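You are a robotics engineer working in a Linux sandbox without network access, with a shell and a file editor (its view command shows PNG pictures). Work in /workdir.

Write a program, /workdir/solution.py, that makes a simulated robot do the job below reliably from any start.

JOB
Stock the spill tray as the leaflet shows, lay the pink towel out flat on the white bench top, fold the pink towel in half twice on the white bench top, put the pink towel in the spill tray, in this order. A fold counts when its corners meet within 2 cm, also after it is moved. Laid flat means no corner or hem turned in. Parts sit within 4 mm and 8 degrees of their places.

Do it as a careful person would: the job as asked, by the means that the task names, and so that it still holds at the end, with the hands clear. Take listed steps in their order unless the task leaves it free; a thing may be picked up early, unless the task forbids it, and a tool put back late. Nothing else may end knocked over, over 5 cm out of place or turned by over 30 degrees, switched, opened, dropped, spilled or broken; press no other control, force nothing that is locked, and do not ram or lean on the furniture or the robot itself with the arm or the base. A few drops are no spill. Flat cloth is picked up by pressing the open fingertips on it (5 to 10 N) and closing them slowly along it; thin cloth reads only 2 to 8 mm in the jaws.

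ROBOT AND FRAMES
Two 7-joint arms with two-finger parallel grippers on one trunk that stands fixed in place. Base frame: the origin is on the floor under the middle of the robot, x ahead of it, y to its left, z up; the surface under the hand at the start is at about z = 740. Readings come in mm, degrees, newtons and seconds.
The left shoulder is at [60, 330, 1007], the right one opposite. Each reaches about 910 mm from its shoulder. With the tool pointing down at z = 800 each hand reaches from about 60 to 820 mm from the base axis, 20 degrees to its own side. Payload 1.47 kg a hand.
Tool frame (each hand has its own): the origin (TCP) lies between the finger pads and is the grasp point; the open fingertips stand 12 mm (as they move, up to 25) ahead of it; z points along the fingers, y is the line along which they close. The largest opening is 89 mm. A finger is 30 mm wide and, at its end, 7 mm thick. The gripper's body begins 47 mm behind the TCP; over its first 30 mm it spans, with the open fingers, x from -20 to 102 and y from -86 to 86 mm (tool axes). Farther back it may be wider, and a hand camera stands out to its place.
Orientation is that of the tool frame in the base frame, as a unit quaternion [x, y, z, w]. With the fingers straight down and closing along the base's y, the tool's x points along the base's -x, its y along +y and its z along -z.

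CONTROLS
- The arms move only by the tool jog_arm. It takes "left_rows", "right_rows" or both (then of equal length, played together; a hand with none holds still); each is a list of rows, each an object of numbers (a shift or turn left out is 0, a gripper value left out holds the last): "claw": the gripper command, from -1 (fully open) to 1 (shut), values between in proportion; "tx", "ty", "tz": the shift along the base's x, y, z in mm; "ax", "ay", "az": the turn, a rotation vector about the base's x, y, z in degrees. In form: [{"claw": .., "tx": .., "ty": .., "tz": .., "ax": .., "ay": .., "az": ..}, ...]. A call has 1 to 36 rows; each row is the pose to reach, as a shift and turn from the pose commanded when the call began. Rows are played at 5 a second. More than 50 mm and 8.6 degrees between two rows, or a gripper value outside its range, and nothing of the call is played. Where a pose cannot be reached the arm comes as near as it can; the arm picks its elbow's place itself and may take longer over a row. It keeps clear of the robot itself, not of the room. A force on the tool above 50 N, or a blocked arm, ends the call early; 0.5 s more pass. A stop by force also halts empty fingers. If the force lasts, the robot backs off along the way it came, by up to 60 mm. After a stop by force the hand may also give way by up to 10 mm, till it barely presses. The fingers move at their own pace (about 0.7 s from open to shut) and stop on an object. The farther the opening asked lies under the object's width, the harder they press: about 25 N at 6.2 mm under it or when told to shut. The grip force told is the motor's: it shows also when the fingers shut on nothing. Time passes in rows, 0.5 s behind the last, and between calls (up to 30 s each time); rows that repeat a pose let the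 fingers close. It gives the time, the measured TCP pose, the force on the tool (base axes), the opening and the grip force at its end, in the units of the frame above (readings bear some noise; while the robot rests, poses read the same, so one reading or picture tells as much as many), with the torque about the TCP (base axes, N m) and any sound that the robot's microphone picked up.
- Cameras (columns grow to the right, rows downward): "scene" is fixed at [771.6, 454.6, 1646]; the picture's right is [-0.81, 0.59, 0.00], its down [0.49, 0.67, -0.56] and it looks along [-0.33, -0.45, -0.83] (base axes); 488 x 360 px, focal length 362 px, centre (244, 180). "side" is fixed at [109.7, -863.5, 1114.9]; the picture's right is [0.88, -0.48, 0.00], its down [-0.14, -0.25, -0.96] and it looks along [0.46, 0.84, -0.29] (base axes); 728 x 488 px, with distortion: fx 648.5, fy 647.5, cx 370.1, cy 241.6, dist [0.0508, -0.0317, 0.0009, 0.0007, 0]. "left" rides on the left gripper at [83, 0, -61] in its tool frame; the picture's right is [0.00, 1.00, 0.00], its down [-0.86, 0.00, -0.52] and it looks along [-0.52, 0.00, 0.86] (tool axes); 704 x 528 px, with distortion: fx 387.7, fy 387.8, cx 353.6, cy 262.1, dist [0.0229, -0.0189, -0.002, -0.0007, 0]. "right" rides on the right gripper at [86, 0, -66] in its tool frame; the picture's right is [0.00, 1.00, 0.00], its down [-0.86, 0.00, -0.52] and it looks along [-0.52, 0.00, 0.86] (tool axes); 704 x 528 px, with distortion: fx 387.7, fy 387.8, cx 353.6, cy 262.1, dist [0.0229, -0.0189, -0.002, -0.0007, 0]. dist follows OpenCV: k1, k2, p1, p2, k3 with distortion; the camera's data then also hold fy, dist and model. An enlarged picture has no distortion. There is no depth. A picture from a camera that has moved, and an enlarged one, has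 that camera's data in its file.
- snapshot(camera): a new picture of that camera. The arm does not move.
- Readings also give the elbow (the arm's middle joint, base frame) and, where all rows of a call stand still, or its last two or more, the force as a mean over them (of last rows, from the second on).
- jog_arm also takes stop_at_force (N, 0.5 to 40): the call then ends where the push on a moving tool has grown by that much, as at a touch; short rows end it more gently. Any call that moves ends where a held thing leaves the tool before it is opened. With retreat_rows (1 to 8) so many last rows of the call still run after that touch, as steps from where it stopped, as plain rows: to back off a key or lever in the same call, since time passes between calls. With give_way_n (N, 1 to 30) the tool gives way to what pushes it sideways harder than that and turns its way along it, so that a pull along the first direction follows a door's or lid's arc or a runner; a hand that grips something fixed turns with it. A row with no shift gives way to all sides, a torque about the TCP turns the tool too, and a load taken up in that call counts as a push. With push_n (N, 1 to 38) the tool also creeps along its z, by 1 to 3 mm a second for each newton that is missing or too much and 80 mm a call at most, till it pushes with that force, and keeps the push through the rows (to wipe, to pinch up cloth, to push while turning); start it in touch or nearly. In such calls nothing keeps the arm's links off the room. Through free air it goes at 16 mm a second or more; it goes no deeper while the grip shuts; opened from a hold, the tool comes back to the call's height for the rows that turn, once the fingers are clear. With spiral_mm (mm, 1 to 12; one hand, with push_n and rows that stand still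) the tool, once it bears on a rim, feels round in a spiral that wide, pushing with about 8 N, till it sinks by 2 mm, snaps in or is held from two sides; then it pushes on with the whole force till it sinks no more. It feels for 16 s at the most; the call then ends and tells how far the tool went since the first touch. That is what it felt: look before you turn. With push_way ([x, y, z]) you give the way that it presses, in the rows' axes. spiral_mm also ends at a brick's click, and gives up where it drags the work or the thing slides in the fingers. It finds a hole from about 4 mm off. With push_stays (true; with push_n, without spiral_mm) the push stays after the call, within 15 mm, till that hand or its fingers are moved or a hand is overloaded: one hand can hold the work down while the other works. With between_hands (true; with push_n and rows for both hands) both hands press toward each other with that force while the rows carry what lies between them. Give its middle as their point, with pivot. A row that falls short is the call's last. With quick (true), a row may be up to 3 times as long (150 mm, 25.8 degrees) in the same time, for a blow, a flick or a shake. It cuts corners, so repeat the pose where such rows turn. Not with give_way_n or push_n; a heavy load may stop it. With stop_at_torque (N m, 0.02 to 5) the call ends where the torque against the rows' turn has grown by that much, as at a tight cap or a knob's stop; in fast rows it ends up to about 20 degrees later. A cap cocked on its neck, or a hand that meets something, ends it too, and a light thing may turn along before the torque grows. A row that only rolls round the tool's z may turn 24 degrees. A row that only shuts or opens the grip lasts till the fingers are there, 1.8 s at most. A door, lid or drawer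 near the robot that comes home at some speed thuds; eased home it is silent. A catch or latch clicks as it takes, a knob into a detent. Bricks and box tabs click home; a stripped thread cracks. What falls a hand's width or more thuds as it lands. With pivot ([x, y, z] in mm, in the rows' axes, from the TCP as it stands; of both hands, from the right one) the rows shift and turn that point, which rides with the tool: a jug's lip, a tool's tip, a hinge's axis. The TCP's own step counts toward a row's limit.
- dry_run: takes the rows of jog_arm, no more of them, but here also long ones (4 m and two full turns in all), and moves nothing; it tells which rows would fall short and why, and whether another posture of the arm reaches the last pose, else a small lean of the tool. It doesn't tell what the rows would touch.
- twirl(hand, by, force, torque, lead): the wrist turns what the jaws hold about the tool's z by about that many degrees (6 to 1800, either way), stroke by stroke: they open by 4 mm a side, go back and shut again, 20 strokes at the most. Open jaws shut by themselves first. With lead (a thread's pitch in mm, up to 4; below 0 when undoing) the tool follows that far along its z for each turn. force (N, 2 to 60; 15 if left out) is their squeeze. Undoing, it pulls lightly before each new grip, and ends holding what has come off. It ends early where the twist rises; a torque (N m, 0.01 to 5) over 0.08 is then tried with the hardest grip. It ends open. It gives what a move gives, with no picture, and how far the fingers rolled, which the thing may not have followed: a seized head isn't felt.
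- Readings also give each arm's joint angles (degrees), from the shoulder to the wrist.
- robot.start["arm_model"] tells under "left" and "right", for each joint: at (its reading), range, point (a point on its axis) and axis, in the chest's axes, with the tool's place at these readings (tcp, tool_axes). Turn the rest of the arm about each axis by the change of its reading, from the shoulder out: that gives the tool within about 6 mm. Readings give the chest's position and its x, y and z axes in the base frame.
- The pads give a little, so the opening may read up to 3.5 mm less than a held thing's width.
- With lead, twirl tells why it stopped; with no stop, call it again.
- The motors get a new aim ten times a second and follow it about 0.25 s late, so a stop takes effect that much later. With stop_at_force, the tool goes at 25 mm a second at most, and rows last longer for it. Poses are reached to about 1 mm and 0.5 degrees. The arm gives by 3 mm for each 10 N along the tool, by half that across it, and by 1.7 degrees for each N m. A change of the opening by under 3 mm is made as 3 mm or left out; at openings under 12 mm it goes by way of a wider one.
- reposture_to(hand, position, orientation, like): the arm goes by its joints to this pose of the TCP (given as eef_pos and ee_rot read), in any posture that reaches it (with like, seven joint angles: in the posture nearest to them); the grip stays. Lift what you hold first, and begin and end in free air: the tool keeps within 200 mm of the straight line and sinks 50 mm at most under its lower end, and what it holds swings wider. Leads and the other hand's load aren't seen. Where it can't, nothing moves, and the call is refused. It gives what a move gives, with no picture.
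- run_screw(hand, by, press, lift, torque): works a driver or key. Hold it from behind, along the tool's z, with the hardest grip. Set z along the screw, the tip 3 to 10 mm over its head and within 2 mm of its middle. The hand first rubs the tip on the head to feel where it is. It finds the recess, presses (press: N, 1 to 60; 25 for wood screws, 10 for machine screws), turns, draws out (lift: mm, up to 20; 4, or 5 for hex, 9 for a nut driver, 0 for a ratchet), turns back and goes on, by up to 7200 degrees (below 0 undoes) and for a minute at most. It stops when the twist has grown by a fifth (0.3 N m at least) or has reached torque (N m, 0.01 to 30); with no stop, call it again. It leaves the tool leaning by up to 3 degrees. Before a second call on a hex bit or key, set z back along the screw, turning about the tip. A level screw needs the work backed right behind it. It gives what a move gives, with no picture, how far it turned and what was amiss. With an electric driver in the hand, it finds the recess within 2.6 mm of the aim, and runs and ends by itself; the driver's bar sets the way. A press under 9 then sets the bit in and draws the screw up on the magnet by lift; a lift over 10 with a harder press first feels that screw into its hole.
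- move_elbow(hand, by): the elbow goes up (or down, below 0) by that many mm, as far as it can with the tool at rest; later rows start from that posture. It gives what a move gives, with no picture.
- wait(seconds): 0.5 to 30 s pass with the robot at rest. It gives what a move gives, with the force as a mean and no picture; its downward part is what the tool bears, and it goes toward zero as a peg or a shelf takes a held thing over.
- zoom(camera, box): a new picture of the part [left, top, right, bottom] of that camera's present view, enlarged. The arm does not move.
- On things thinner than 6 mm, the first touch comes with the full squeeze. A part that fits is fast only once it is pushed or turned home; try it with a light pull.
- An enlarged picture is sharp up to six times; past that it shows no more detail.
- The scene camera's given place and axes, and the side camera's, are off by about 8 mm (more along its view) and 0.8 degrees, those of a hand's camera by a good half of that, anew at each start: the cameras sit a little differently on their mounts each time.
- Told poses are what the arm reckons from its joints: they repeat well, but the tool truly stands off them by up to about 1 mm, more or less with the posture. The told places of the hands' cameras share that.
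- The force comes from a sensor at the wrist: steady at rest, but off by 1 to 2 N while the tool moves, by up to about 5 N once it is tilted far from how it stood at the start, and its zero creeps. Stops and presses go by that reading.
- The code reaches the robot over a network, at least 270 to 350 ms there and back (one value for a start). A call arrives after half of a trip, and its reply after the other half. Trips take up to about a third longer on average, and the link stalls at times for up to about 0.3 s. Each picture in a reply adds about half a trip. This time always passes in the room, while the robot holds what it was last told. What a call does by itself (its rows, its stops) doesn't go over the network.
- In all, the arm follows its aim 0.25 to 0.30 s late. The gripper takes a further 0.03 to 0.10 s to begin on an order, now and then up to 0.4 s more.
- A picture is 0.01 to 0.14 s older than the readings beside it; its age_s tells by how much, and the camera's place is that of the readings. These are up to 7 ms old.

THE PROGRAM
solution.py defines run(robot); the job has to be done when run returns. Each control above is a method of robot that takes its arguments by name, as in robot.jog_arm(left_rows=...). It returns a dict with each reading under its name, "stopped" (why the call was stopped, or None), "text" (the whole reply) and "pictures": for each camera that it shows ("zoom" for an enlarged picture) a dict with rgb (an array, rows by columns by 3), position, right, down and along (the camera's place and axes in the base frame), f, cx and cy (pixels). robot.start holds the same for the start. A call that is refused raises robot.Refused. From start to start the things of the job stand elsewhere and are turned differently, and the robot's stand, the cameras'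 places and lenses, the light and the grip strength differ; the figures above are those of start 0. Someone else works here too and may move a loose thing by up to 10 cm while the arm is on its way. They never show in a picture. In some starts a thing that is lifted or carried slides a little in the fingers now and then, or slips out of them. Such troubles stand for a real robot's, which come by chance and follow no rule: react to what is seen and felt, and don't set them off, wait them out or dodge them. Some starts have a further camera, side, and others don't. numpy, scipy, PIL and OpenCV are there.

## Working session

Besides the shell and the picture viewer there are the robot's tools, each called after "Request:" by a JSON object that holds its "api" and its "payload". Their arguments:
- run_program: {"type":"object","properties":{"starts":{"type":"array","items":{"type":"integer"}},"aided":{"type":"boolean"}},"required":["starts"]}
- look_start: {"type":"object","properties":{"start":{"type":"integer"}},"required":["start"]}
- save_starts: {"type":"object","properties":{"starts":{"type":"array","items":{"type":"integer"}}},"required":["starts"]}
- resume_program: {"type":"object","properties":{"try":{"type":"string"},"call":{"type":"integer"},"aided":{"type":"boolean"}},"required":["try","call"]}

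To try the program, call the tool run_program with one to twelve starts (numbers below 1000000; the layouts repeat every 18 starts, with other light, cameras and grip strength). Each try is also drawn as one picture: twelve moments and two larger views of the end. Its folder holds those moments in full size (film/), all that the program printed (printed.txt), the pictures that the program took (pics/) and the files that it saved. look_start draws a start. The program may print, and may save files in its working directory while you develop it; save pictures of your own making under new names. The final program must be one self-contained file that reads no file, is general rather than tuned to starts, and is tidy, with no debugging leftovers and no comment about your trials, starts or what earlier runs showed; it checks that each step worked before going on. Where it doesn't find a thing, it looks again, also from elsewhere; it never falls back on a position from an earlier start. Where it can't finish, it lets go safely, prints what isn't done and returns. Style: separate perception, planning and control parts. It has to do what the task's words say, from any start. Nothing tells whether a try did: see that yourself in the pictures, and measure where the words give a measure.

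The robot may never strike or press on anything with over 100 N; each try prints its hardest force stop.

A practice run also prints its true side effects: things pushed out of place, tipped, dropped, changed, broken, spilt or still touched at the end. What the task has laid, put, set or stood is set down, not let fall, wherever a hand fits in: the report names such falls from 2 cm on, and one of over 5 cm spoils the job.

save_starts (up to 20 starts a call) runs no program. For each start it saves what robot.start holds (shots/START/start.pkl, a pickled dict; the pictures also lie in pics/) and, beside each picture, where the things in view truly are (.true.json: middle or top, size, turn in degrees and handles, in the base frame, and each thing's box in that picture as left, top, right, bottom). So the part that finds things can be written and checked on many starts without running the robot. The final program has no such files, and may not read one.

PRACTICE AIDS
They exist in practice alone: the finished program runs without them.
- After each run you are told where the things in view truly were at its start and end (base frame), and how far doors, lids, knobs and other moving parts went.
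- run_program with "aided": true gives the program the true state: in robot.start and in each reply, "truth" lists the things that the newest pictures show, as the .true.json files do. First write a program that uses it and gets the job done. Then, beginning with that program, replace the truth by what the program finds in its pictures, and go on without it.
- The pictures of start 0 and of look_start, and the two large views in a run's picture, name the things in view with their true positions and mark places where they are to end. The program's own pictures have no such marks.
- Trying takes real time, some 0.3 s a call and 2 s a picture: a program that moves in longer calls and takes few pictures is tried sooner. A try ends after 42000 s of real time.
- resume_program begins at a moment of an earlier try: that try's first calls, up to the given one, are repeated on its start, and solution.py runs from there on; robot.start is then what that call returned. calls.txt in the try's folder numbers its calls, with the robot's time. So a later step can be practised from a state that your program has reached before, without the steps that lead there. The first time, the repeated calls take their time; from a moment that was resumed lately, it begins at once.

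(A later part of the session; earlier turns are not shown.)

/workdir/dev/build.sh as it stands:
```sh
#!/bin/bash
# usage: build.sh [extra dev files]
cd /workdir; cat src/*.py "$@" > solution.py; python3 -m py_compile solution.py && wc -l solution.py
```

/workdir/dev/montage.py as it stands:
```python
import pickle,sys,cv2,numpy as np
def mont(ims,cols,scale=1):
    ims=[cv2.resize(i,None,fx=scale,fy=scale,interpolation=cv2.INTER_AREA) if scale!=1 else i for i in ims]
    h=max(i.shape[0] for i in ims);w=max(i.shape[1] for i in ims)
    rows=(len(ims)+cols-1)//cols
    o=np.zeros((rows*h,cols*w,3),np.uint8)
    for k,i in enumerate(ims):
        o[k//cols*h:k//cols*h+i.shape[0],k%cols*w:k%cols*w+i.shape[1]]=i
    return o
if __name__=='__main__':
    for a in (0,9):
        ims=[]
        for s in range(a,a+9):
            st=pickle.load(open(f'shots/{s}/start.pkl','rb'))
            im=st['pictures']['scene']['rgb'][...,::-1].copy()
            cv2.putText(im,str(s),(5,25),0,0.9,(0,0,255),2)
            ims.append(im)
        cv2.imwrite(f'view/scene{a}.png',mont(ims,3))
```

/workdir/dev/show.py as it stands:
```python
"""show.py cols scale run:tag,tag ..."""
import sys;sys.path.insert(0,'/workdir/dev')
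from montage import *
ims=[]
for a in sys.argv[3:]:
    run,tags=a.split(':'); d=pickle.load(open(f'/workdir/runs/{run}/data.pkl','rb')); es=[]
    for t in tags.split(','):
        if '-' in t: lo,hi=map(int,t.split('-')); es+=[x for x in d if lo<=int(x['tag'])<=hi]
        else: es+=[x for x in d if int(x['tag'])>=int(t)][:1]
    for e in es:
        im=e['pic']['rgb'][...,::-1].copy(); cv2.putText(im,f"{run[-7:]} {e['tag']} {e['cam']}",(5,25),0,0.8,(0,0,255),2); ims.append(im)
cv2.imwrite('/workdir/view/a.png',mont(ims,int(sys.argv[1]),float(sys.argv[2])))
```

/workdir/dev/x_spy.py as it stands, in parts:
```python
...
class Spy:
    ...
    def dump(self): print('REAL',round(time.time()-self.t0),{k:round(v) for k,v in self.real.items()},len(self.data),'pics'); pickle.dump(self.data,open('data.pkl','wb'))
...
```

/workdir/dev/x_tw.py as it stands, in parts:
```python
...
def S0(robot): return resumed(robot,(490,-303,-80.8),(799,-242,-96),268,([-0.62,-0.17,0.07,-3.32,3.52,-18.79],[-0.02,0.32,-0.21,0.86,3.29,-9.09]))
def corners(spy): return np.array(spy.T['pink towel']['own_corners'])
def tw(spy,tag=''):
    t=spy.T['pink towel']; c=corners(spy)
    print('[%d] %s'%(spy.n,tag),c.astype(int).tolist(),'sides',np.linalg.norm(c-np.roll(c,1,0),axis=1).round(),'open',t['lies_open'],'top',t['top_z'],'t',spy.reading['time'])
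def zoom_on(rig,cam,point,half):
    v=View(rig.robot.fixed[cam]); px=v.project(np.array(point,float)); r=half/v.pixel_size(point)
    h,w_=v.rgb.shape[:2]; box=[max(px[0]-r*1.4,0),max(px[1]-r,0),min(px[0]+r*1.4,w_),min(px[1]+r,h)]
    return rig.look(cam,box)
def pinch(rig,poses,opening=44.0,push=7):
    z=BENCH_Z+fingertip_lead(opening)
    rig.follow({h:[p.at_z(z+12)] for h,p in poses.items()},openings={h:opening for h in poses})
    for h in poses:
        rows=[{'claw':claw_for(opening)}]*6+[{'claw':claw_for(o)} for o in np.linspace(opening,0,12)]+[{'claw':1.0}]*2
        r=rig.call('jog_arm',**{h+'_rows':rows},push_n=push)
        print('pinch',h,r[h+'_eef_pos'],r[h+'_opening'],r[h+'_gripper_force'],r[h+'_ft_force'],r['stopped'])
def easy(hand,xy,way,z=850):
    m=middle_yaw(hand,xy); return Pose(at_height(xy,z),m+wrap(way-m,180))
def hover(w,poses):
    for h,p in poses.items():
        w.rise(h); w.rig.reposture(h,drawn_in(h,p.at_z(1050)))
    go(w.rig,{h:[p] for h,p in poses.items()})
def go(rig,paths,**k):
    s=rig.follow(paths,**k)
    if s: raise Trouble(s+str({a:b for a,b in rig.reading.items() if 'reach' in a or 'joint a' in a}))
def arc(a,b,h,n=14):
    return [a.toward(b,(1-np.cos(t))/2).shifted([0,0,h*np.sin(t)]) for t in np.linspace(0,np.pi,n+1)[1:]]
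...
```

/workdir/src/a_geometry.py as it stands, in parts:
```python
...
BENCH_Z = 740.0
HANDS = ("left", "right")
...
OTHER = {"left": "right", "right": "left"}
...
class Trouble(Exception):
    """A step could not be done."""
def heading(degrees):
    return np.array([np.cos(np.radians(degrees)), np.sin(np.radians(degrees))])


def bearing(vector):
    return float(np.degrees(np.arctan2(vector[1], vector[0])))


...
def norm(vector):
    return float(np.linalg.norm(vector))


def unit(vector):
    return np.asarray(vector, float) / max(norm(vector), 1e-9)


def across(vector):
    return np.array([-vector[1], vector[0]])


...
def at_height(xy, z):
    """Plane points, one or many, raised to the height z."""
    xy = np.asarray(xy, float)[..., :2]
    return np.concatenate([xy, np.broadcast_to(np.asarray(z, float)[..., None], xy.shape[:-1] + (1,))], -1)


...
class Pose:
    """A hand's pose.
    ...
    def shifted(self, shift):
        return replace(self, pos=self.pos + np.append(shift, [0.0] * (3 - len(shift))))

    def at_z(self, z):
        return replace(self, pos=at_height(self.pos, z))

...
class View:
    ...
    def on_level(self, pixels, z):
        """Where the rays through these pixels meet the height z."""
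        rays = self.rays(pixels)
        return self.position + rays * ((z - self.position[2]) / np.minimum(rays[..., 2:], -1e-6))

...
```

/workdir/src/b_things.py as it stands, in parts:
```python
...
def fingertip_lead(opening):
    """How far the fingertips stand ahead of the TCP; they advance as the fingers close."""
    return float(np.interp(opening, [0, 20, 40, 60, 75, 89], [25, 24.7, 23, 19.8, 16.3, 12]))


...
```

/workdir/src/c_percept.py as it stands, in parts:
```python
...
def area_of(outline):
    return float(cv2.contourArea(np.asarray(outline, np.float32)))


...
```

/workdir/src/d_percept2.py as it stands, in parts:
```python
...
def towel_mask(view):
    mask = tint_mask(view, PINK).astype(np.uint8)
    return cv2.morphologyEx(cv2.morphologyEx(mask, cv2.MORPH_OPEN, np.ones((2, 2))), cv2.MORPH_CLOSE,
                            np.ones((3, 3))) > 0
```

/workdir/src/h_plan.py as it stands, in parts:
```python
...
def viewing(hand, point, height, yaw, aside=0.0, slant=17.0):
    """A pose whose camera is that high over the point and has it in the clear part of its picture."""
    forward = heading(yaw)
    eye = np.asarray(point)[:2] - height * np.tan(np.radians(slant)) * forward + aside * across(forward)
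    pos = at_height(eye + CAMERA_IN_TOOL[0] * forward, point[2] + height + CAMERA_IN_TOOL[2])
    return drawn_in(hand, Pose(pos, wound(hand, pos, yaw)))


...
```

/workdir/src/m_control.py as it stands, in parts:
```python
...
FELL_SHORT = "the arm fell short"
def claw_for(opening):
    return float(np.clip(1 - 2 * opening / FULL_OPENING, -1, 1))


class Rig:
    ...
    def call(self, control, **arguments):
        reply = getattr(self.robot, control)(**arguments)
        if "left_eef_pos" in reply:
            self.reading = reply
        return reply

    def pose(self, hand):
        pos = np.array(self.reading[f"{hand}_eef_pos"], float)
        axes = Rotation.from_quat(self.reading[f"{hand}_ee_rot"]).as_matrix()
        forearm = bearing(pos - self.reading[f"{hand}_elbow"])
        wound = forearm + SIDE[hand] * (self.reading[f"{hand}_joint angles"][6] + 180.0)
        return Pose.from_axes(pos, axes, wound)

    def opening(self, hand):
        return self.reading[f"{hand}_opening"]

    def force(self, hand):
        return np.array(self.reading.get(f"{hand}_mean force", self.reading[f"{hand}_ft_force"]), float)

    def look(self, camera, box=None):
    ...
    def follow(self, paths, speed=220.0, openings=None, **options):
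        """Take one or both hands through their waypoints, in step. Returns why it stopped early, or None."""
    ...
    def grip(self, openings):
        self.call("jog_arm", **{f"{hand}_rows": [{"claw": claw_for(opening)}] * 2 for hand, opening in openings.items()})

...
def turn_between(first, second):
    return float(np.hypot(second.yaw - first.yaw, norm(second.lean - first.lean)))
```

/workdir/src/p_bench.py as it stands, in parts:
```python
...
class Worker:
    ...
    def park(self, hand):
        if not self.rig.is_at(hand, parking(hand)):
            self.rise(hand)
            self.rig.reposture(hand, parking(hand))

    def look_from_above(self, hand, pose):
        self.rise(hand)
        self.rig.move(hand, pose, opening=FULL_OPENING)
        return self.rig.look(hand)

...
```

```bash
cd /workdir; cat runs/009_start0/log.txt; python3 dev/show.py 4 0.6 009_start0:3-60
```

```text
[2]  [[590, 284, 743], [596, -92, 744], [324, -81, 744], [336, 277, 743]] sides [254. 376. 272. 358.] open 0.93 top 762.0 t 424.8
pinch right [338.6, -66.3, 767.7] 4.8 24.8 [0.7, -0.4, 6.1] None
pinch left [350.7, 262.7, 767.6] 4.4 24.7 [-0.6, -1.5, 7.0] None
326.0 [ 0.1 -0.9 -0.1] [-0.   0.9 -0.1] 4.4 4.8
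[15] flat [[392, 298, 743], [404, -80, 743], [597, -70, 763], [586, 290, 767]] sides [196. 378. 194. 360.] open 0.84 top 769.0 t 458.9
Traceback (most recent call last):
  File "solution.py", line 1326, in run
    if spy.T['pink towel']['lies_open']<0.9: raise Trouble('not flat')
                                             ^^^^^^^^^^^^^^^^^^^^^^^^^
<run_path>.Trouble: not flat
REAL 119 {'snapshot': 2, 'reposture_to': 3, 'jog_arm': 110, 'zoom': 4} 4 pics
```

View /workdir/view/a.png

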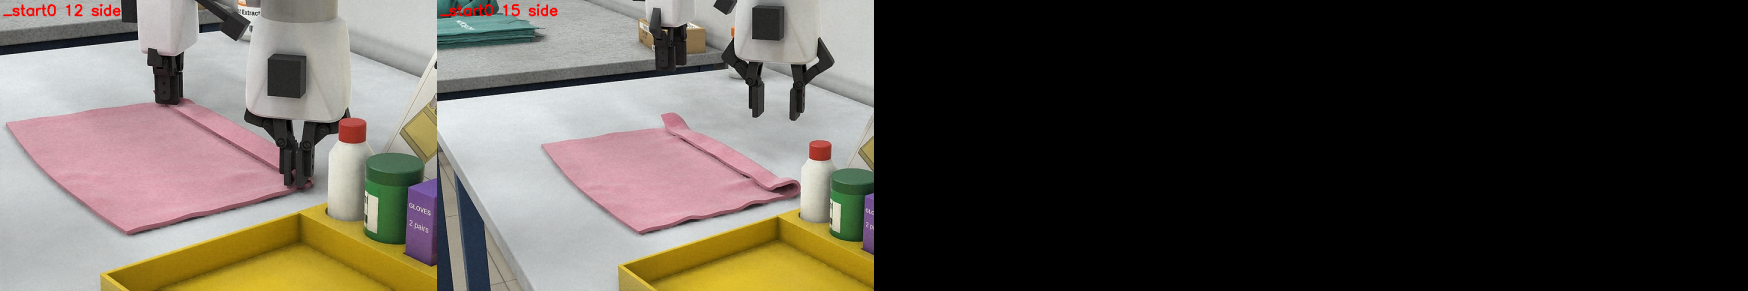

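```bash
cd /workdir; cat >> dev/x_tw.py <<'E'
def pinch2(rig,poses,opening=44.0,push=7):
    z=BENCH_Z+fingertip_lead(opening)
    go(rig,{h:[p.at_z(z+10)] for h,p in poses.items()},openings={h:opening for h in poses})
    for h in poses:
        rows=[{'claw':claw_for(opening)}]*4+[{'claw':claw_for(o)} for o in np.linspace(opening,0,int(opening/4)+1)]+[{'claw':1.0}]*2
        r=rig.call('jog_arm',**{h+'_rows':rows},push_n=push)
        print('pinch',h,r[h+'_eef_pos'],r[h+'_opening'],r[h+'_gripper_force'],r[h+'_ft_force'],r['stopped'])
E
cat > dev/x_e2.py <<'E'
def run(robot):
    spy,w,rig=S0(robot)
    try:
        spy.fixed={c:rig.call('snapshot',camera=c)['pictures'][c] for c in('side',)}
        tw(spy); c=corners(spy)[:,:2]
        pr=easy('right',c[2]+18*heading(45),45); pl=easy('left',c[3]+18*heading(-45),-45)
        hover(w,{'left':pl,'right':pr})
        pinch(rig,{'right':pr,'left':pl})
        L=Pose(np.array([560,293,1030.]),pl.yaw); R=Pose(np.array([560,-33,1030.]),pr.yaw)
        go(rig,{'left':[pl.at_z(820),L],'right':[pr.at_z(820),R]},speed=150)
        P=[[20,0,-20],[-200,0,-240],[-230,0,-258]]
        go(rig,{'left':[L.shifted(p) for p in P],'right':[R.shifted(p) for p in P]},speed=120)
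        rig.grip({'left':40,'right':40})
        rig.follow({h:[rig.pose(h).shifted([0,0,100])] for h in HANDS}); zoom_on(rig,'side',[480,100,780],200); tw(spy,'flat')
        if spy.T['pink towel']['lies_open']<0.9: raise Trouble('not flat')
        c=corners(spy)[:,:2]
        u=unit(c[2]+c[3]-c[0]-c[1]); v=unit(c[0]-c[1])
        pr=easy('right',c[1]+5*u+5*v,bearing(u+v)); tr=Pose(at_height(c[2]-15*u+5*v,778),pr.yaw)
        pl=easy('left',c[0]-4*u-20*v,bearing(u)); tl=Pose(at_height(c[3]-10*u-20*v,778),pl.yaw)
        go(rig,{'left':[pl],'right':[pr]})
        pinch2(rig,{'right':pr,'left':pl},28); rig.look('left'); rig.look('right')
        A={'left':arc(rig.pose('left'),tl,100),'right':arc(rig.pose('right'),tr,100)}
        go(rig,{h:a[:7] for h,a in A.items()},speed=120); zoom_on(rig,'side',[470,0,800],130); tw(spy)
        go(rig,{h:a[7:] for h,a in A.items()},speed=120); zoom_on(rig,'side',[380,0,780],100); tw(spy); rig.look('left'); rig.look('right')
        rig.grip({'left':44,'right':44}); zoom_on(rig,'side',[380,0,780],100); tw(spy)
        rig.follow({h:[rig.pose(h).shifted([0,0,100])] for h in HANDS}); zoom_on(rig,'side',[380,0,780],130); tw(spy,'fold1')
    except Exception: traceback.print_exc(file=__import__('sys').stdout)
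    spy.dump()
E
dev/build.sh dev/x_spy.py dev/x_tw.py dev/x_e2.py
```

```text
1342 solution.py
```

Request:
{"api": "resume_program", "payload": {"try": "006_start0", "call": 224, "aided": true}}

```text
start 0: the program ran to its end; ended at 471 s after 19 calls; force stops 0; side effects: spill towel is still touched; picture: runs/010_start0/film.png
truly, at the start (base frame, mm): spill tray middle [490.0, -303.0, 756.0], turned -81.0 degrees; disinfectant bottle middle [702.0, 285.0, 796.0], turned -88.0 degrees; absorbent shaker middle [304.0, 374.0, 785.0], turned -3.0 degrees; glove pack middle [615.0, 338.0, 782.0], turned 157.0 degrees; waste bag roll middle [610.0, 0.0, 787.0], turned -9.0 degrees; wipe pack middle [514.0, 270.0, 777.0], turned 22.0 degrees; pink towel middle [468.0, 81.0, 760.0], its own corners [[483.0, 97.0, 743.0], [551.0, -11.0, 743.0], [387.0, -33.0, 743.0], [435.0, 246.0, 743.0]], 34% lying open; white bench top top [628.0, -30.0, 740.0], turned -90.0 degrees; spill tray top [456.0, -308.0, 744.0], turned -81.0 degrees; leaflet middle [799.0, -242.0, 873.0], turned -96.0 degrees
truly, at the end (base frame, mm): spill tray middle [490.0, -303.0, 756.0], turned -81.0 degrees; disinfectant bottle middle [572.0, -193.0, 800.0], turned 117.0 degrees; absorbent shaker middle [580.0, -245.0, 789.0], turned -163.0 degrees; glove pack middle [588.0, -295.0, 786.0], turned -81.0 degrees; waste bag roll middle [595.0, -337.0, 791.0], turned -135.0 degrees; wipe pack middle [602.0, -382.0, 781.0], turned -170.0 degrees; pink towel middle [449.0, 138.0, 748.0], its own corners [[552.0, 305.0, 800.0], [600.0, -34.0, 743.0], [321.0, -57.0, 743.0], [305.0, 320.0, 745.0]], 94% lying open; white bench top top [628.0, -30.0, 740.0],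 turned -90.0 degrees; spill tray top [456.0, -308.0, 744.0], turned -81.0 degrees; leaflet middle [799.0, -242.0, 873.0], turned -96.0 degrees; reagent jar cap middle [898.0, 580.0, 837.0], turned -75.0 degrees; reagent jar middle [898.0, 580.0, 791.0], turned -75.0 degrees
```

```bash
cd /workdir; R=$(ls runs | tail -1); echo $R; cat runs/$R/log.txt; python3 dev/show.py 3 0.6 $R:3-60
```

```text
010_start0
[1]  [[590, 284, 743], [596, -92, 744], [324, -81, 744], [336, 277, 743]] sides [254. 376. 272. 358.] open 0.93 top 762.0 t 424.8
pinch right [338.2, -67.4, 767.6] 5.3 15.2 [0.1, -0.8, 8.2] None
pinch left [350.9, 263.2, 767.8] 4.4 24.7 [-0.6, -1.7, 7.2] None
[12] flat [[570, 324, 743], [581, -52, 744], [312, -49, 753], [305, 313, 750]] sides [265. 376. 269. 362.] open 0.96 top 753.0 t 454.6
pinch right [577.3, -47.0, 767.7] 1.1 24.6 [0.2, 0.3, 7.4] None
pinch left [576.9, 301.7, 768.7] 4.0 24.6 [0.9, -2.9, 6.0] None
  [19] stopped: stopped in row 5 (right hand): the held thing left the tool; the commanded pose is now the
Traceback (most recent call last):
  File "solution.py", line 1337, in run
    go(rig,{h:a[:7] for h,a in A.items()},speed=120); zoom_on(rig,'side',[470,0,800],130); tw(spy)
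    ~~^^^^^^^^^^^^^^^^^^^^^^^^^^^^^^^^^^^^^^^^^^^^^^
  File "solution.py", line 1305, in go
    if s: raise Trouble(s+str({a:b for a,b in rig.reading.items() if 'reach' in a or 'joint a' in a}))
          ^^^^^^^^^^^^^^^^^^^^^^^^^^^^^^^^^^^^^^^^^^^^^^^^^^^^^^^^^^^^^^^^^^^^^^^^^^^^^^^^^^^^^^^^^^^^
<run_path>.Trouble: stopped in row 5 (right hand): the held thing left the tool; the commanded pose is now the measured one{'left_joint angles': [28.3, 15.9, -25.8, 123.6, 10.2, 42.3, -3.5], 'right_joint angles': [39.9, 27.5, -11.0, 104.8, 6.6, 48.2, 69.3]}
REAL 164 {'snapshot': 8, 'reposture_to': 4, 'jog_arm': 151, 'zoom': 1} 4 pics
```

View /workdir/view/a.png

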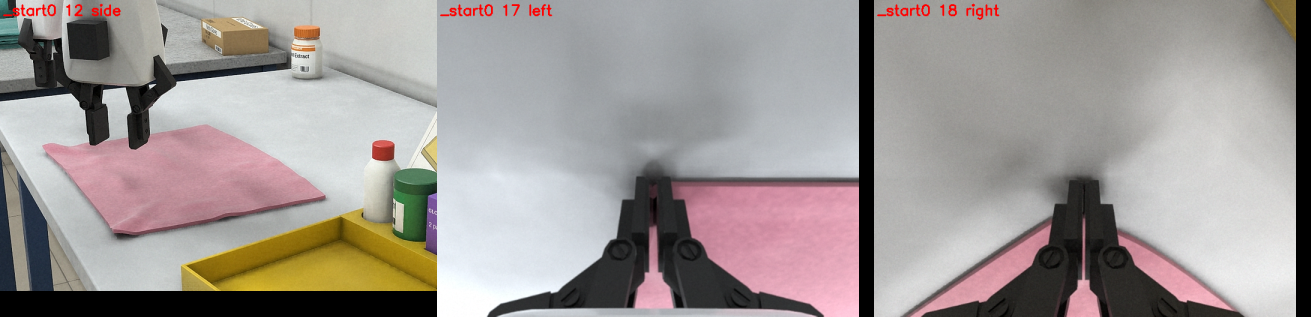

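```bash
cd /workdir; cat >> dev/x_tw.py <<'E'
def outline_of(view,z=743):
    cs=cv2.findContours(towel_mask(view).astype(np.uint8),cv2.RETR_EXTERNAL,cv2.CHAIN_APPROX_NONE)[0]
    return view.on_level(max(cs,key=cv2.contourArea)[:,0].astype(float),z)[:,:2]
def quad(o):
    box=cv2.boxPoints(cv2.minAreaRect(o.astype(np.float32))); m=box.mean(0); a=unit(box[1]-box[0]); b=unit(box[2]-box[1])
    q=np.array([o[np.argmax(o@(s*a+t*b))] for s in(-1,1) for t in(-1,1)])
    return np.array([q[np.argmax(q@d)] for d in ([1,1],[1,-1],[-1,-1],[-1,1])])
def edge_at(o,p,out,half=12):
    k=np.abs((o-p)@across(out))<half; d=(o[k]-p)@out; d=d[np.abs(d)<45]
    return p+out*np.median(d)
def overview(w,xy,hand='left'):
    w.park(OTHER[hand]); v=w.look_from_above(hand,viewing(hand,[*xy,740],420,180,slant=19)); o=outline_of(v); q=quad(o)
    print('quad',q.round().tolist(),np.linalg.norm(q-np.roll(q,1,0),axis=1),'area',area_of(o)/380/280); return o,q
E
cat > dev/x_e2.py <<'E'
def run(robot):
    spy,w,rig=S0(robot)
    try:
        spy.fixed={c:rig.call('snapshot',camera=c)['pictures'][c] for c in('side',)}
        o,c=overview(w,(440,130)); tw(spy)
        u=unit(c[2]+c[3]-c[0]-c[1]); v=unit(c[0]-c[1])
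        pr=easy('right',edge_at(o,c[1]+24*v,-u)-3*u,bearing(u)); tr=Pose(at_height(edge_at(o,c[2]+24*v,u)-12*u,778),pr.yaw)
        pl=easy('left',edge_at(o,c[0]-24*v,-u)+5*u,bearing(u)); tl=Pose(at_height(edge_at(o,c[3]-24*v,u)-20*u,778),pl.yaw)
        hover(w,{'left':pl,'right':pr})
        pinch2(rig,{'right':pr,'left':pl},28); rig.look('left'); rig.look('right')
        A={'left':arc(rig.pose('left'),tl,100),'right':arc(rig.pose('right'),tr,100)}
        go(rig,{h:a[:7] for h,a in A.items()},speed=120); zoom_on(rig,'side',[470,0,800],130); tw(spy)
        go(rig,{h:a[7:] for h,a in A.items()},speed=120); zoom_on(rig,'side',[360,0,780],100); tw(spy); rig.look('left'); rig.look('right')
        rig.grip({'left':44,'right':44}); zoom_on(rig,'side',[360,0,780],100); tw(spy)
        rig.follow({h:[rig.pose(h).shifted([0,0,100])] for h in HANDS}); zoom_on(rig,'side',[360,0,780],130); tw(spy,'fold1')
        overview(w,(400,130))
    except Exception: traceback.print_exc(file=__import__('sys').stdout)
    spy.dump()
E
dev/build.sh dev/x_spy.py dev/x_tw.py dev/x_e2.py; sed -n 233,238p runs/010_start0/calls.txt
```

```text
1345 solution.py
233 451.5 s jog_arm
234 453.1 s jog_arm
235 454.6 s jog_arm
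236 454.9 s zoom
237 458.2 s jog_arm
238 459.7 s jog_arm
```

Request:
{"api": "resume_program", "payload": {"try": "010_start0", "call": 236, "aided": true}}

```text
start 0: the program ran to its end; ended at 487 s after 15 calls; force stops 0; side effects: spill towel is still touched; picture: runs/011_start0/film.png
truly, at the start (base frame, mm): spill tray middle [490.0, -303.0, 756.0], turned -81.0 degrees; disinfectant bottle middle [702.0, 285.0, 796.0], turned -88.0 degrees; absorbent shaker middle [304.0, 374.0, 785.0], turned -3.0 degrees; glove pack middle [615.0, 338.0, 782.0], turned 157.0 degrees; waste bag roll middle [610.0, 0.0, 787.0], turned -9.0 degrees; wipe pack middle [514.0, 270.0, 777.0], turned 22.0 degrees; pink towel middle [468.0, 81.0, 760.0], its own corners [[483.0, 97.0, 743.0], [551.0, -11.0, 743.0], [387.0, -33.0, 743.0], [435.0, 246.0, 743.0]], 34% lying open; white bench top top [628.0, -30.0, 740.0], turned -90.0 degrees; spill tray top [456.0, -308.0, 744.0], turned -81.0 degrees; leaflet middle [799.0, -242.0, 873.0], turned -96.0 degrees
truly, at the end (base frame, mm): spill tray middle [490.0, -303.0, 756.0], turned -81.0 degrees; disinfectant bottle middle [572.0, -193.0, 800.0], turned 117.0 degrees; absorbent shaker middle [580.0, -245.0, 789.0], turned -163.0 degrees; glove pack middle [588.0, -295.0, 786.0], turned -81.0 degrees; waste bag roll middle [595.0, -337.0, 791.0], turned -135.0 degrees; wipe pack middle [602.0, -382.0, 781.0], turned -170.0 degrees; pink towel middle [411.0, 132.0, 772.0], its own corners [[462.0, 299.0, 841.0], [448.0, -41.0, 835.0], [318.0, -57.0, 744.0], [306.0, 319.0, 745.0]], 55% lying open; white bench top top [628.0, -30.0, 740.0], turned -90.0 degrees; spill tray top [456.0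, -308.0, 744.0], turned -81.0 degrees; leaflet middle [799.0, -242.0, 873.0], turned -96.0 degrees
```

```bash
cd /workdir; R=$(ls runs | tail -1); echo $R; cat runs/$R/log.txt; python3 dev/show.py 4 0.6 $R:3-60
```

```text
011_start0
quad [[568.0, 325.0], [579.0, -54.0], [303.0, -52.0], [298.0, 315.0]] [270.1 379.2 276.  368. ] area 0.9475261278868605
[6]  [[570, 324, 743], [581, -52, 744], [312, -49, 753], [305, 313, 750]] sides [265. 376. 269. 362.] open 0.96 top 753.0 t 464.4
pinch right [589.1, -27.9, 768.2] 3.5 16.5 [0.3, 0.2, 6.7] None
pinch left [569.3, 297.7, 768.7] 4.4 24.9 [0.0, -4.5, 6.4] None
Traceback (most recent call last):
  File "solution.py", line 1339, in run
    go(rig,{h:a[:7] for h,a in A.items()},speed=120); zoom_on(rig,'side',[470,0,800],130); tw(spy)
    ~~^^^^^^^^^^^^^^^^^^^^^^^^^^^^^^^^^^^^^^^^^^^^^^
  File "solution.py", line 1305, in go
    if s: raise Trouble(s+str({a:b for a,b in rig.reading.items() if 'reach' in a or 'joint a' in a}))
          ^^^^^^^^^^^^^^^^^^^^^^^^^^^^^^^^^^^^^^^^^^^^^^^^^^^^^^^^^^^^^^^^^^^^^^^^^^^^^^^^^^^^^^^^^^^^
<run_path>.Trouble: the arm fell short{'left_joint angles': [5.9, -7.2, -1.0, 142.5, 0.0, 44.8, 5.8], 'right_joint angles': [34.7, 12.0, 2.8, 119.5, -0.7, 48.7, 36.8]}
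REAL 86 {'snapshot': 10, 'jog_arm': 71, 'reposture_to': 5} 4 pics
```

View /workdir/view/a.png

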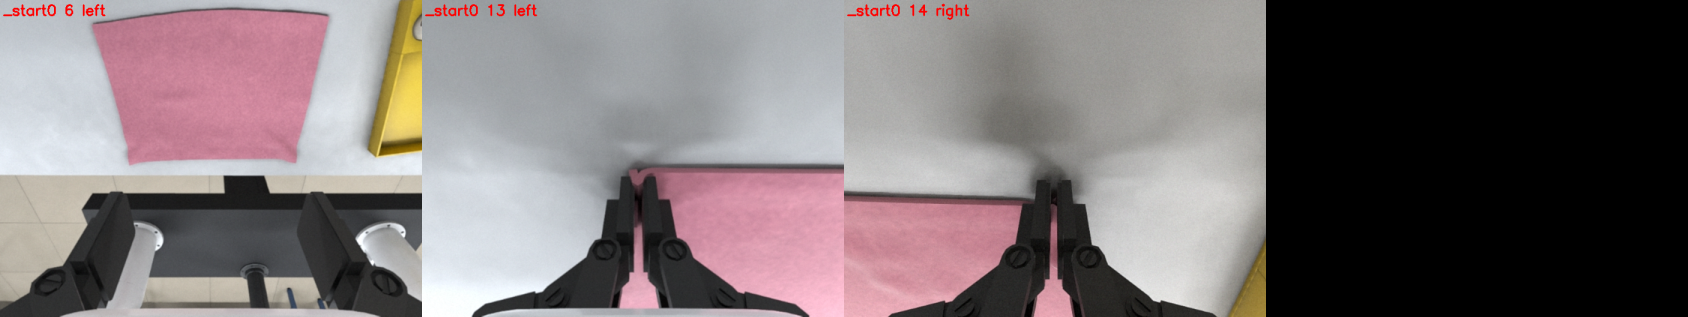

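```bash
cd /workdir; tail -4 runs/011_start0/calls.txt; python3 - <<'E'
s=open('dev/x_tw.py').read()
s=s.replace("""    if s: raise Trouble(s+str({a:b for a,b in rig.reading.items() if 'reach' in a or 'joint a' in a}))""","""    if s:
        print(s,{h:(rig.pose(h).pos-p[-1].pos,turn_between(rig.pose(h),p[-1])) for h,p in paths.items()},rig.reading['text'])
        if s!=FELL_SHORT or max(norm(rig.pose(h).pos-p[-1].pos) for h,p in paths.items())>20: raise Trouble(s)""")
open('dev/x_tw.py','w').write(s)
E
cat > dev/x_e2.py <<'E'
def run(robot):
    spy,w,rig=S0(robot)
    try:
        spy.fixed={c:rig.call('snapshot',camera=c)['pictures'][c] for c in('side',)}
        tr=Pose(np.array([303+12,-28,778.]),rig.pose('right').yaw); tl=Pose(np.array([300+20,295,778.]),rig.pose('left').yaw)
        A={'left':arc(rig.pose('left'),tl,100),'right':arc(rig.pose('right'),tr,100)}
        go(rig,{h:a[:7] for h,a in A.items()},speed=120); zoom_on(rig,'side',[470,0,800],130); tw(spy)
        go(rig,{h:a[7:] for h,a in A.items()},speed=120); zoom_on(rig,'side',[360,0,780],100); tw(spy); rig.look('left'); rig.look('right')
        rig.grip({'left':44,'right':44}); zoom_on(rig,'side',[360,0,780],100); tw(spy)
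        rig.follow({h:[rig.pose(h).shifted([0,0,100])] for h in HANDS}); zoom_on(rig,'side',[360,0,780],130); tw(spy,'fold1')
        overview(w,(400,130))
    except Exception: traceback.print_exc(file=__import__('sys').stdout)
    spy.dump()
E
dev/build.sh dev/x_spy.py dev/x_tw.py dev/x_e2.py
```

```text
248 482.4 s jog_arm
249 482.8 s snapshot
250 483.3 s snapshot
251 486.8 s jog_arm
1342 solution.py
```

Request:
{"api": "resume_program", "payload": {"try": "011_start0", "call": 248, "aided": true}}

```text
start 0: the program ran to its end; ended at 506 s after 16 calls; force stops 0; side effects: none; picture: runs/012_start0/film.png
truly, at the start (base frame, mm): spill tray middle [490.0, -303.0, 756.0], turned -81.0 degrees; disinfectant bottle middle [702.0, 285.0, 796.0], turned -88.0 degrees; absorbent shaker middle [304.0, 374.0, 785.0], turned -3.0 degrees; glove pack middle [615.0, 338.0, 782.0], turned 157.0 degrees; waste bag roll middle [610.0, 0.0, 787.0], turned -9.0 degrees; wipe pack middle [514.0, 270.0, 777.0], turned 22.0 degrees; pink towel middle [468.0, 81.0, 760.0], its own corners [[483.0, 97.0, 743.0], [551.0, -11.0, 743.0], [387.0, -33.0, 743.0], [435.0, 246.0, 743.0]], 34% lying open; white bench top top [628.0, -30.0, 740.0], turned -90.0 degrees; spill tray top [456.0, -308.0, 744.0], turned -81.0 degrees; leaflet middle [799.0, -242.0, 873.0], turned -96.0 degrees
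truly, at the end (base frame, mm): spill tray middle [490.0, -303.0, 756.0], turned -81.0 degrees; disinfectant bottle middle [572.0, -193.0, 800.0], turned 117.0 degrees; absorbent shaker middle [580.0, -245.0, 789.0], turned -163.0 degrees; glove pack middle [588.0, -295.0, 786.0], turned -81.0 degrees; waste bag roll middle [595.0, -337.0, 791.0], turned -135.0 degrees; wipe pack middle [602.0, -382.0, 781.0], turned -170.0 degrees; pink towel middle [349.0, 130.0, 747.0], its own corners [[259.0, 282.0, 784.0], [268.0, -52.0, 748.0], [319.0, -57.0, 743.0], [304.0, 311.0, 745.0]], 56% lying open; white bench top top [628.0, -30.0, 740.0], turned -90.0 degrees; spill tray top [456.0, -308.0, 744.0], turned -81.0 degrees
```

```bash
cd /workdir; R=$(ls runs | tail -1); echo $R; cat runs/$R/log.txt; python3 dev/show.py 4 0.6 $R:2-60
```

```text
012_start0
[3]  [[460, 300, 842], [444, -41, 836], [319, -57, 744], [305, 319, 745]] sides [184. 341. 156. 376.] open 0.55 top 855.0 t 486.2
[5]  [[336, 297, 752], [311, -42, 749], [318, -56, 743], [303, 318, 744]] sides [ 40. 340.  17. 374.] open 0.45 top 765.0 t 490.0
[9]  [[335, 284, 752], [312, -51, 751], [318, -56, 743], [301, 300, 744]] sides [ 38. 336.  11. 356.] open 0.46 top 770.0 t 493.2
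[11] fold1 [[259, 282, 784], [268, -52, 748], [319, -57, 743], [304, 311, 745]] sides [ 66. 336.  51. 368.] open 0.56 top 784.0 t 495.4
quad [[397.0, 321.0], [425.0, -59.0], [264.0, -55.0], [226.0, 300.0]] [171.9 381.1 161.5 356.7] area 0.5686771345149365
REAL 76 {'snapshot': 11, 'jog_arm': 55, 'zoom': 8, 'reposture_to': 2} 8 pics
```

View /workdir/view/a.png

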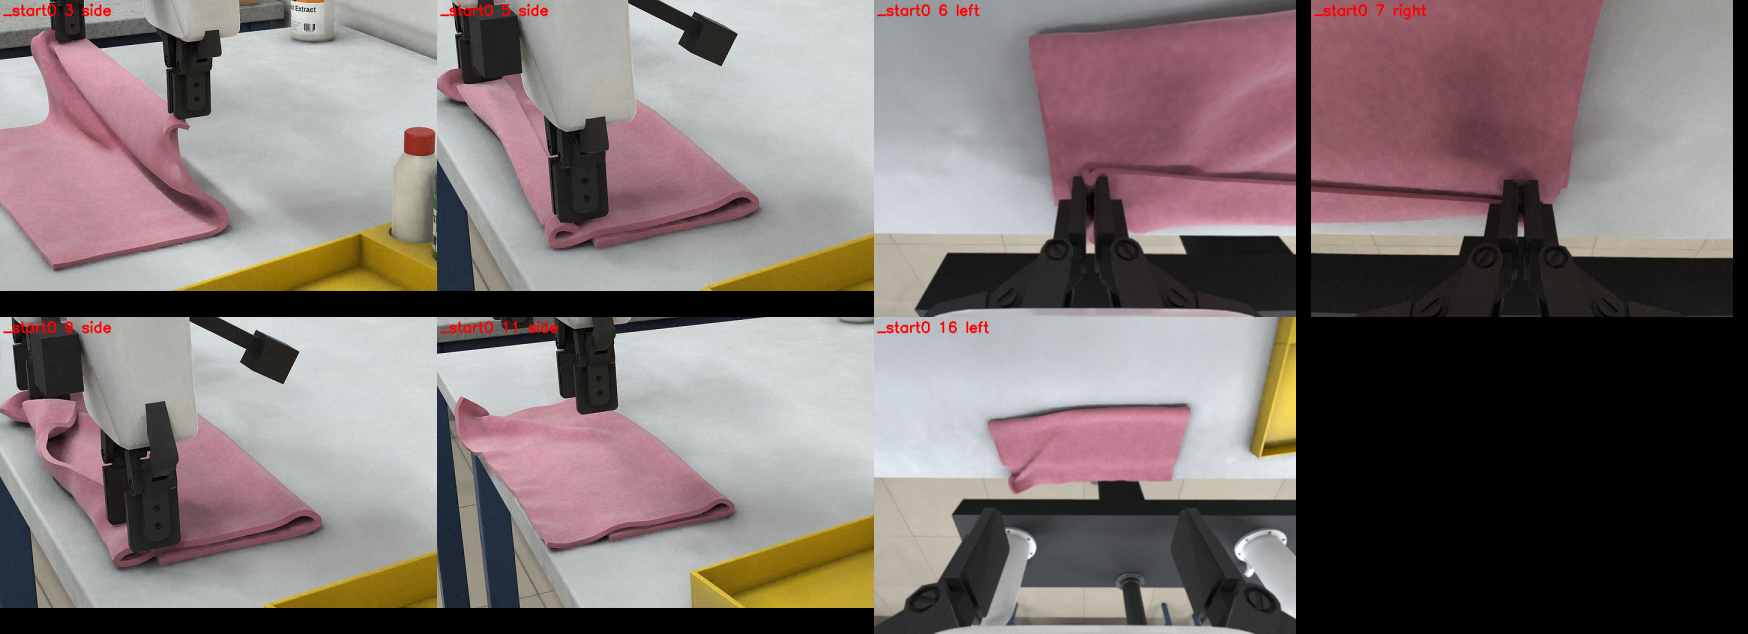

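```bash
cd /workdir; cat >> dev/x_tw.py <<'E'
def pinch3(rig,poses,opening=28.0,push=7,shifts={},thick=0):
    z=BENCH_Z+fingertip_lead(opening)+thick
    go(rig,{h:[p.at_z(z+10)] for h,p in poses.items()},openings={h:opening for h in poses})
    os_=[opening]*5+list(np.linspace(opening,0,int(opening/4)+1))+[0,0]
    rows={}
    for h in poses:
        s=np.array(shifts.get(h,[0,0]),float)
        rows[h+'_rows']=[{'claw':claw_for(o),'tx':float(s[0]*(1-o/opening)),'ty':float(s[1]*(1-o/opening))} for o in os_]
    r=rig.call('jog_arm',**rows,push_n=push)
    for h in poses: print('pinch',h,r[h+'_eef_pos'],r[h+'_opening'],r[h+'_gripper_force'],r[h+'_ft_force'],r['stopped'])
E
cat > dev/x_e2.py <<'E'
def run(robot):
    spy,w,rig=S0(robot)
    try:
        spy.fixed={c:rig.call('snapshot',camera=c)['pictures'][c] for c in('side',)}
        o,c=overview(w,(440,130)); tw(spy)
        u=unit(c[2]+c[3]-c[0]-c[1]); v=unit(c[0]-c[1])
        pr=easy('right',edge_at(o,c[1]+24*v,-u)-3*u,bearing(u)); tr=Pose(at_height(edge_at(o,c[2]+34*v,u)-47*u,778),pr.yaw)
        pl=easy('left',edge_at(o,c[0]-24*v,-u)-3*u,bearing(u)); tl=Pose(at_height(edge_at(o,c[3]-34*v,u)-47*u,778),pl.yaw)
        hover(w,{'left':pl,'right':pr})
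        pinch3(rig,{'right':pr,'left':pl},28,shifts={'right':12*v,'left':-12*v}); rig.look('left'); rig.look('right')
        A={'left':arc(rig.pose('left'),tl,90),'right':arc(rig.pose('right'),tr,90)}
        go(rig,A,speed=120); zoom_on(rig,'side',[360,0,780],100); tw(spy)
        rig.grip({'left':20,'right':20})
        rig.follow({h:[rig.pose(h).shifted([*(15*u),40]),rig.pose(h).shifted([*(15*u),100])] for h in HANDS},speed=100); zoom_on(rig,'side',[360,0,780],130); tw(spy,'fold1')
        o,c=overview(w,(400,130))
        u=unit(c[1]+c[2]-c[0]-c[3]); v=unit(c[0]-c[3])
        pl=easy('left',edge_at(o,c[3]+55*v,-u)-1*u,bearing(u)); tl=Pose(at_height(edge_at(o,c[2]+55*v,u)-60*u,792),pl.yaw)
        hover(w,{'left':pl})
        pinch3(rig,{'left':pl},40,thick=6); rig.look('left')
        A=arc(rig.pose('left'),tl,125)
        go(rig,{'left':A[:6]},speed=120); zoom_on(rig,'side',[360,150,800],130); tw(spy)
        go(rig,{'left':A[6:]},speed=120); zoom_on(rig,'side',[360,0,780],100); tw(spy)
        rig.grip({'left':26})
        rig.follow({h:[rig.pose(h).shifted([*(15*u),40]),rig.pose(h).shifted([*(15*u),100])] for h in ['left']},speed=100); zoom_on(rig,'side',[360,0,780],100); tw(spy,'fold2')
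        o,c=overview(w,(380,50))
    except Exception: traceback.print_exc(file=__import__('sys').stdout)
    spy.dump()
E
dev/build.sh dev/x_spy.py dev/x_tw.py dev/x_e2.py
```

```text
1366 solution.py
```

Request:
{"api": "resume_program", "payload": {"try": "010_start0", "call": 236, "aided": true}}

```text
start 0: the program ran to its end; ended at 480 s after 14 calls; force stops 0; side effects: spill towel is still touched; picture: runs/013_start0/film.png
truly, at the start (base frame, mm): spill tray middle [490.0, -303.0, 756.0], turned -81.0 degrees; disinfectant bottle middle [702.0, 285.0, 796.0], turned -88.0 degrees; absorbent shaker middle [304.0, 374.0, 785.0], turned -3.0 degrees; glove pack middle [615.0, 338.0, 782.0], turned 157.0 degrees; waste bag roll middle [610.0, 0.0, 787.0], turned -9.0 degrees; wipe pack middle [514.0, 270.0, 777.0], turned 22.0 degrees; pink towel middle [468.0, 81.0, 760.0], its own corners [[483.0, 97.0, 743.0], [551.0, -11.0, 743.0], [387.0, -33.0, 743.0], [435.0, 246.0, 743.0]], 34% lying open; white bench top top [628.0, -30.0, 740.0], turned -90.0 degrees; spill tray top [456.0, -308.0, 744.0], turned -81.0 degrees; leaflet middle [799.0, -242.0, 873.0], turned -96.0 degrees
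truly, at the end (base frame, mm): spill tray middle [490.0, -303.0, 756.0], turned -81.0 degrees; disinfectant bottle middle [572.0, -193.0, 800.0], turned 117.0 degrees; absorbent shaker middle [580.0, -245.0, 789.0], turned -163.0 degrees; glove pack middle [588.0, -295.0, 786.0], turned -81.0 degrees; waste bag roll middle [595.0, -337.0, 791.0], turned -135.0 degrees; wipe pack middle [602.0, -382.0, 781.0], turned -170.0 degrees; pink towel middle [451.0, 134.0, 746.0], its own corners [[546.0, 308.0, 772.0], [594.0, -48.0, 745.0], [321.0, -57.0, 744.0], [306.0, 318.0, 745.0]], 95% lying open; white bench top top [628.0, -30.0, 740.0], turned -90.0 degrees; spill tray top [456.0, -308.0, 744.0], turned -81.0 degrees; leaflet middle [799.0, -242.0, 873.0], turned -96.0 degrees
```

```bash
cd /workdir; R=$(ls runs | tail -1); echo $R; cat runs/$R/log.txt; python3 dev/show.py 4 0.6 $R:8-60
```

```text
013_start0
quad [[568.0, 325.0], [579.0, -54.0], [303.0, -52.0], [298.0, 315.0]] [270.1 379.2 276.  368. ] area 0.9476330690263997
[6]  [[570, 324, 743], [581, -52, 744], [312, -49, 753], [305, 313, 750]] sides [265. 376. 269. 362.] open 0.96 top 753.0 t 464.4
pinch right [588.4, -19.0, 767.9] 0.0 4.1 [-0.1, -1.7, 7.2] None
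pinch left [577.8, 290.9, 768.1] 2.9 10.3 [0.0, 1.2, 6.4] None
  [14] stopped: stopped in row 3 (right hand): the held thing left the tool; the commanded pose is now the
stopped in row 3 (right hand): the held thing left the tool; the commanded pose is now the measured one {'left': (array([200.3,   6.3,  39.7]), 0.3773368995651582), 'right': (array([203.2,  -0.1,  39.1]), 0.4414808900114802)} time: 479.7
left_eef_pos: [553.8, 288.6, 817.7]
left_ee_rot: [1.0, 0.006, 0.003, 0.0]
left_ft_force: [0.0, -0.5, 0.0]
left_torque: [0.08, 0.0, 0.0]
left_opening: 2.4
left_gripper_force: 9.1
left_joint angles: [5.1, 16.9, -0.3, 122.3, 0.1, 40.5, 5.5]
left_elbow: [195.1, 318.0, 1272.1]
right_eef_pos: [563.7, -17.7, 817.1]
right_ee_rot: [1.0, 0.006, 0.003, -0.002]
right_ft_force: [-0.1, 0.6, 1.0]
right_torque: [-0.09, -0.01, -0.01]
right_opening: 0.0
right_gripper_force: 3.7
right_joint angles: [31.1, 32.9, 0.8, 97.1, -0.6, 49.6, 31.5]
right_elbow: [234.1, -224.0, 1224.2]
left joints allow a turn about the tool's z of: [220.0, -210.0]
right joints allow a turn about the tool's z of: [170.0, -240.0]
chest position: [-0.0, 0.2, 1006.9]
chest axes: [[1.0, -0.0001, 0.0002], [0.0001, 1.0, 0.0], [-0.0002, 0.0, 1.0]]
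stopped in row 3 (right hand): the held thing left the tool; the commanded pose is now the measured one
Traceback (most recent call last):
  File "solution.py", line 1351, in run
    go(rig,A,speed=120); zoom_on(rig,'side',[360,0,780],100); tw(spy)
    ~~^^^^^^^^^^^^^^^^^
  File "solution.py", line 1307, in go
    if s!=FELL_SHORT or max(norm(rig.pose(h).pos-p[-1].pos) for h,p in paths.items())>20: raise Trouble(s)
                                                                                          ^^^^^^^^^^^^^^^^
<run_path>.Trouble: stopped in row 3 (right hand): the held thing left the tool; the commanded pose is now the measured one
REAL 48 {'snapshot': 9, 'jog_arm': 35, 'reposture_to': 5} 4 pics
```

View /workdir/view/a.png

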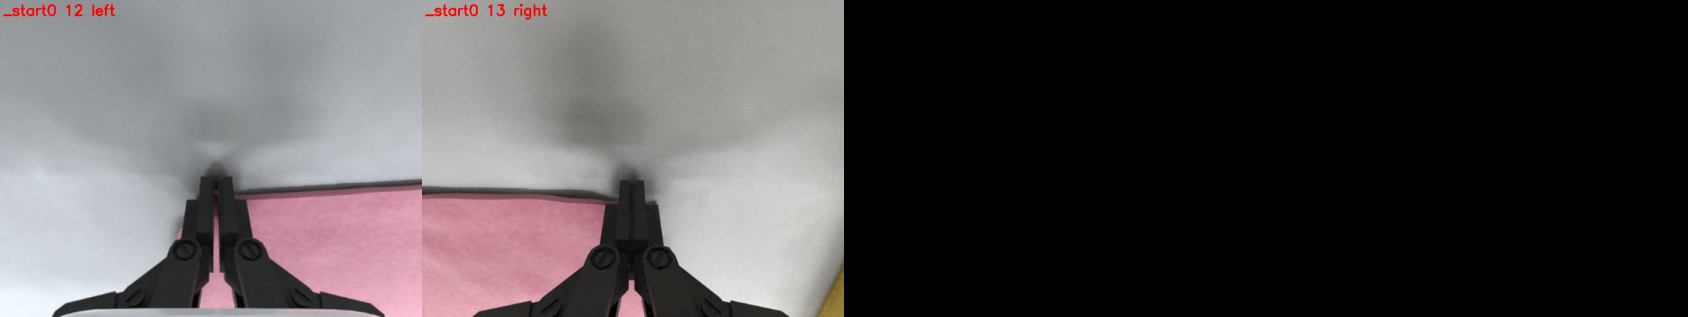

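```bash
cd /workdir; python3 - <<'E'
s=open('dev/x_tw.py').read()
s=s.replace("os_=[opening]*5+list(np.linspace(opening,0,int(opening/4)+1))+[0,0]","os_=[opening]*5+list(np.arange(opening-4,11.9,-4))+[0,0,0,0]")
open('dev/x_tw.py','w').write(s)
E
cat > dev/x_e3.py <<'E'
def run(robot):
    spy,w,rig=S0(robot)
    try:
        spy.fixed={c:rig.call('snapshot',camera=c)['pictures'][c] for c in('side',)}
        first=True
        for op,side,ov,far in ((44,29,14,1),(44,18,14,0),(60,37,14,1),(36,25,14,0),(44,29,14,0),(44,18,14,1),(52,24,18,0),(52,24,18,1)):
            c=corners(spy)[:,:2]; l,r=(0,1) if far else (3,2)
            u=unit(c[2]+c[3]-c[0]-c[1])*(1 if far else -1); v=unit(c[l]-c[r])
            pr=easy('right',c[r]+side*v+(ov-15-2*far)*u,bearing(u),800); pl=easy('left',c[l]-side*v+(ov-15-2*far)*u,bearing(u),800)
            if first: hover(w,{'left':pl,'right':pr}); first=False
            else: go(rig,{'left':[pl],'right':[pr]})
            print('VARIANT',op,side,ov,far)
            pinch3(rig,{'right':pr,'left':pl},op)
            P={h:rig.pose(h) for h in HANDS}
            s=rig.follow({h:[p.shifted([0,0,35])] for h,p in P.items()},speed=100); print('  lifted',s,corners(spy)[[r,l]].astype(int).tolist(),[(rig.opening(h),rig.reading[h+'_gripper_force'],rig.force(h)) for h in ('right','left')])
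            zoom_on(rig,'side',rig.pose('right').pos-[0,0,25],45)
            rig.follow({h:[p.shifted([0,0,6])] for h,p in P.items()},speed=100)
            rig.grip({h:24 for h in HANDS}); rig.follow({h:[p.at_z(805)] for h,p in P.items()}); tw(spy)
    except Exception: traceback.print_exc(file=__import__('sys').stdout)
    spy.dump()
E
dev/build.sh dev/x_spy.py dev/x_tw.py dev/x_e3.py
```

```text
1359 solution.py
```

Request:
{"api": "resume_program", "payload": {"try": "010_start0", "call": 236, "aided": true}}

```text
start 0: the program ran to its end; ended at 601 s after 69 calls; force stops 0; side effects: none; picture: runs/014_start0/film.png
truly, at the start (base frame, mm): spill tray middle [490.0, -303.0, 756.0], turned -81.0 degrees; disinfectant bottle middle [702.0, 285.0, 796.0], turned -88.0 degrees; absorbent shaker middle [304.0, 374.0, 785.0], turned -3.0 degrees; glove pack middle [615.0, 338.0, 782.0], turned 157.0 degrees; waste bag roll middle [610.0, 0.0, 787.0], turned -9.0 degrees; wipe pack middle [514.0, 270.0, 777.0], turned 22.0 degrees; pink towel middle [468.0, 81.0, 760.0], its own corners [[483.0, 97.0, 743.0], [551.0, -11.0, 743.0], [387.0, -33.0, 743.0], [435.0, 246.0, 743.0]], 34% lying open; white bench top top [628.0, -30.0, 740.0], turned -90.0 degrees; spill tray top [456.0, -308.0, 744.0], turned -81.0 degrees; leaflet middle [799.0, -242.0, 873.0], turned -96.0 degrees
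truly, at the end (base frame, mm): spill tray middle [490.0, -303.0, 756.0], turned -81.0 degrees; disinfectant bottle middle [572.0, -193.0, 800.0], turned 117.0 degrees; absorbent shaker middle [580.0, -245.0, 789.0], turned -163.0 degrees; glove pack middle [588.0, -295.0, 786.0], turned -81.0 degrees; waste bag roll middle [595.0, -337.0, 791.0], turned -135.0 degrees; wipe pack middle [602.0, -382.0, 781.0], turned -170.0 degrees; pink towel middle [442.0, 153.0, 743.0], its own corners [[578.0, 340.0, 743.0], [581.0, -32.0, 743.0], [306.0, -33.0, 744.0], [303.0, 342.0, 743.0]], 100% lying open; white bench top top [628.0, -30.0, 740.0], turned -90.0 degrees; spill tray top [456.0, -308.0, 744.0], turned -81.0 degrees; leaflet middle [799.0, -242.0, 873.0], turned -96.0 degrees; reagent jar middle [898.0, 580.0, 791.0], turned -75.0 degrees; reagent jar cap middle [898.0, 580.0, 837.0], turned -75.0 degrees
```

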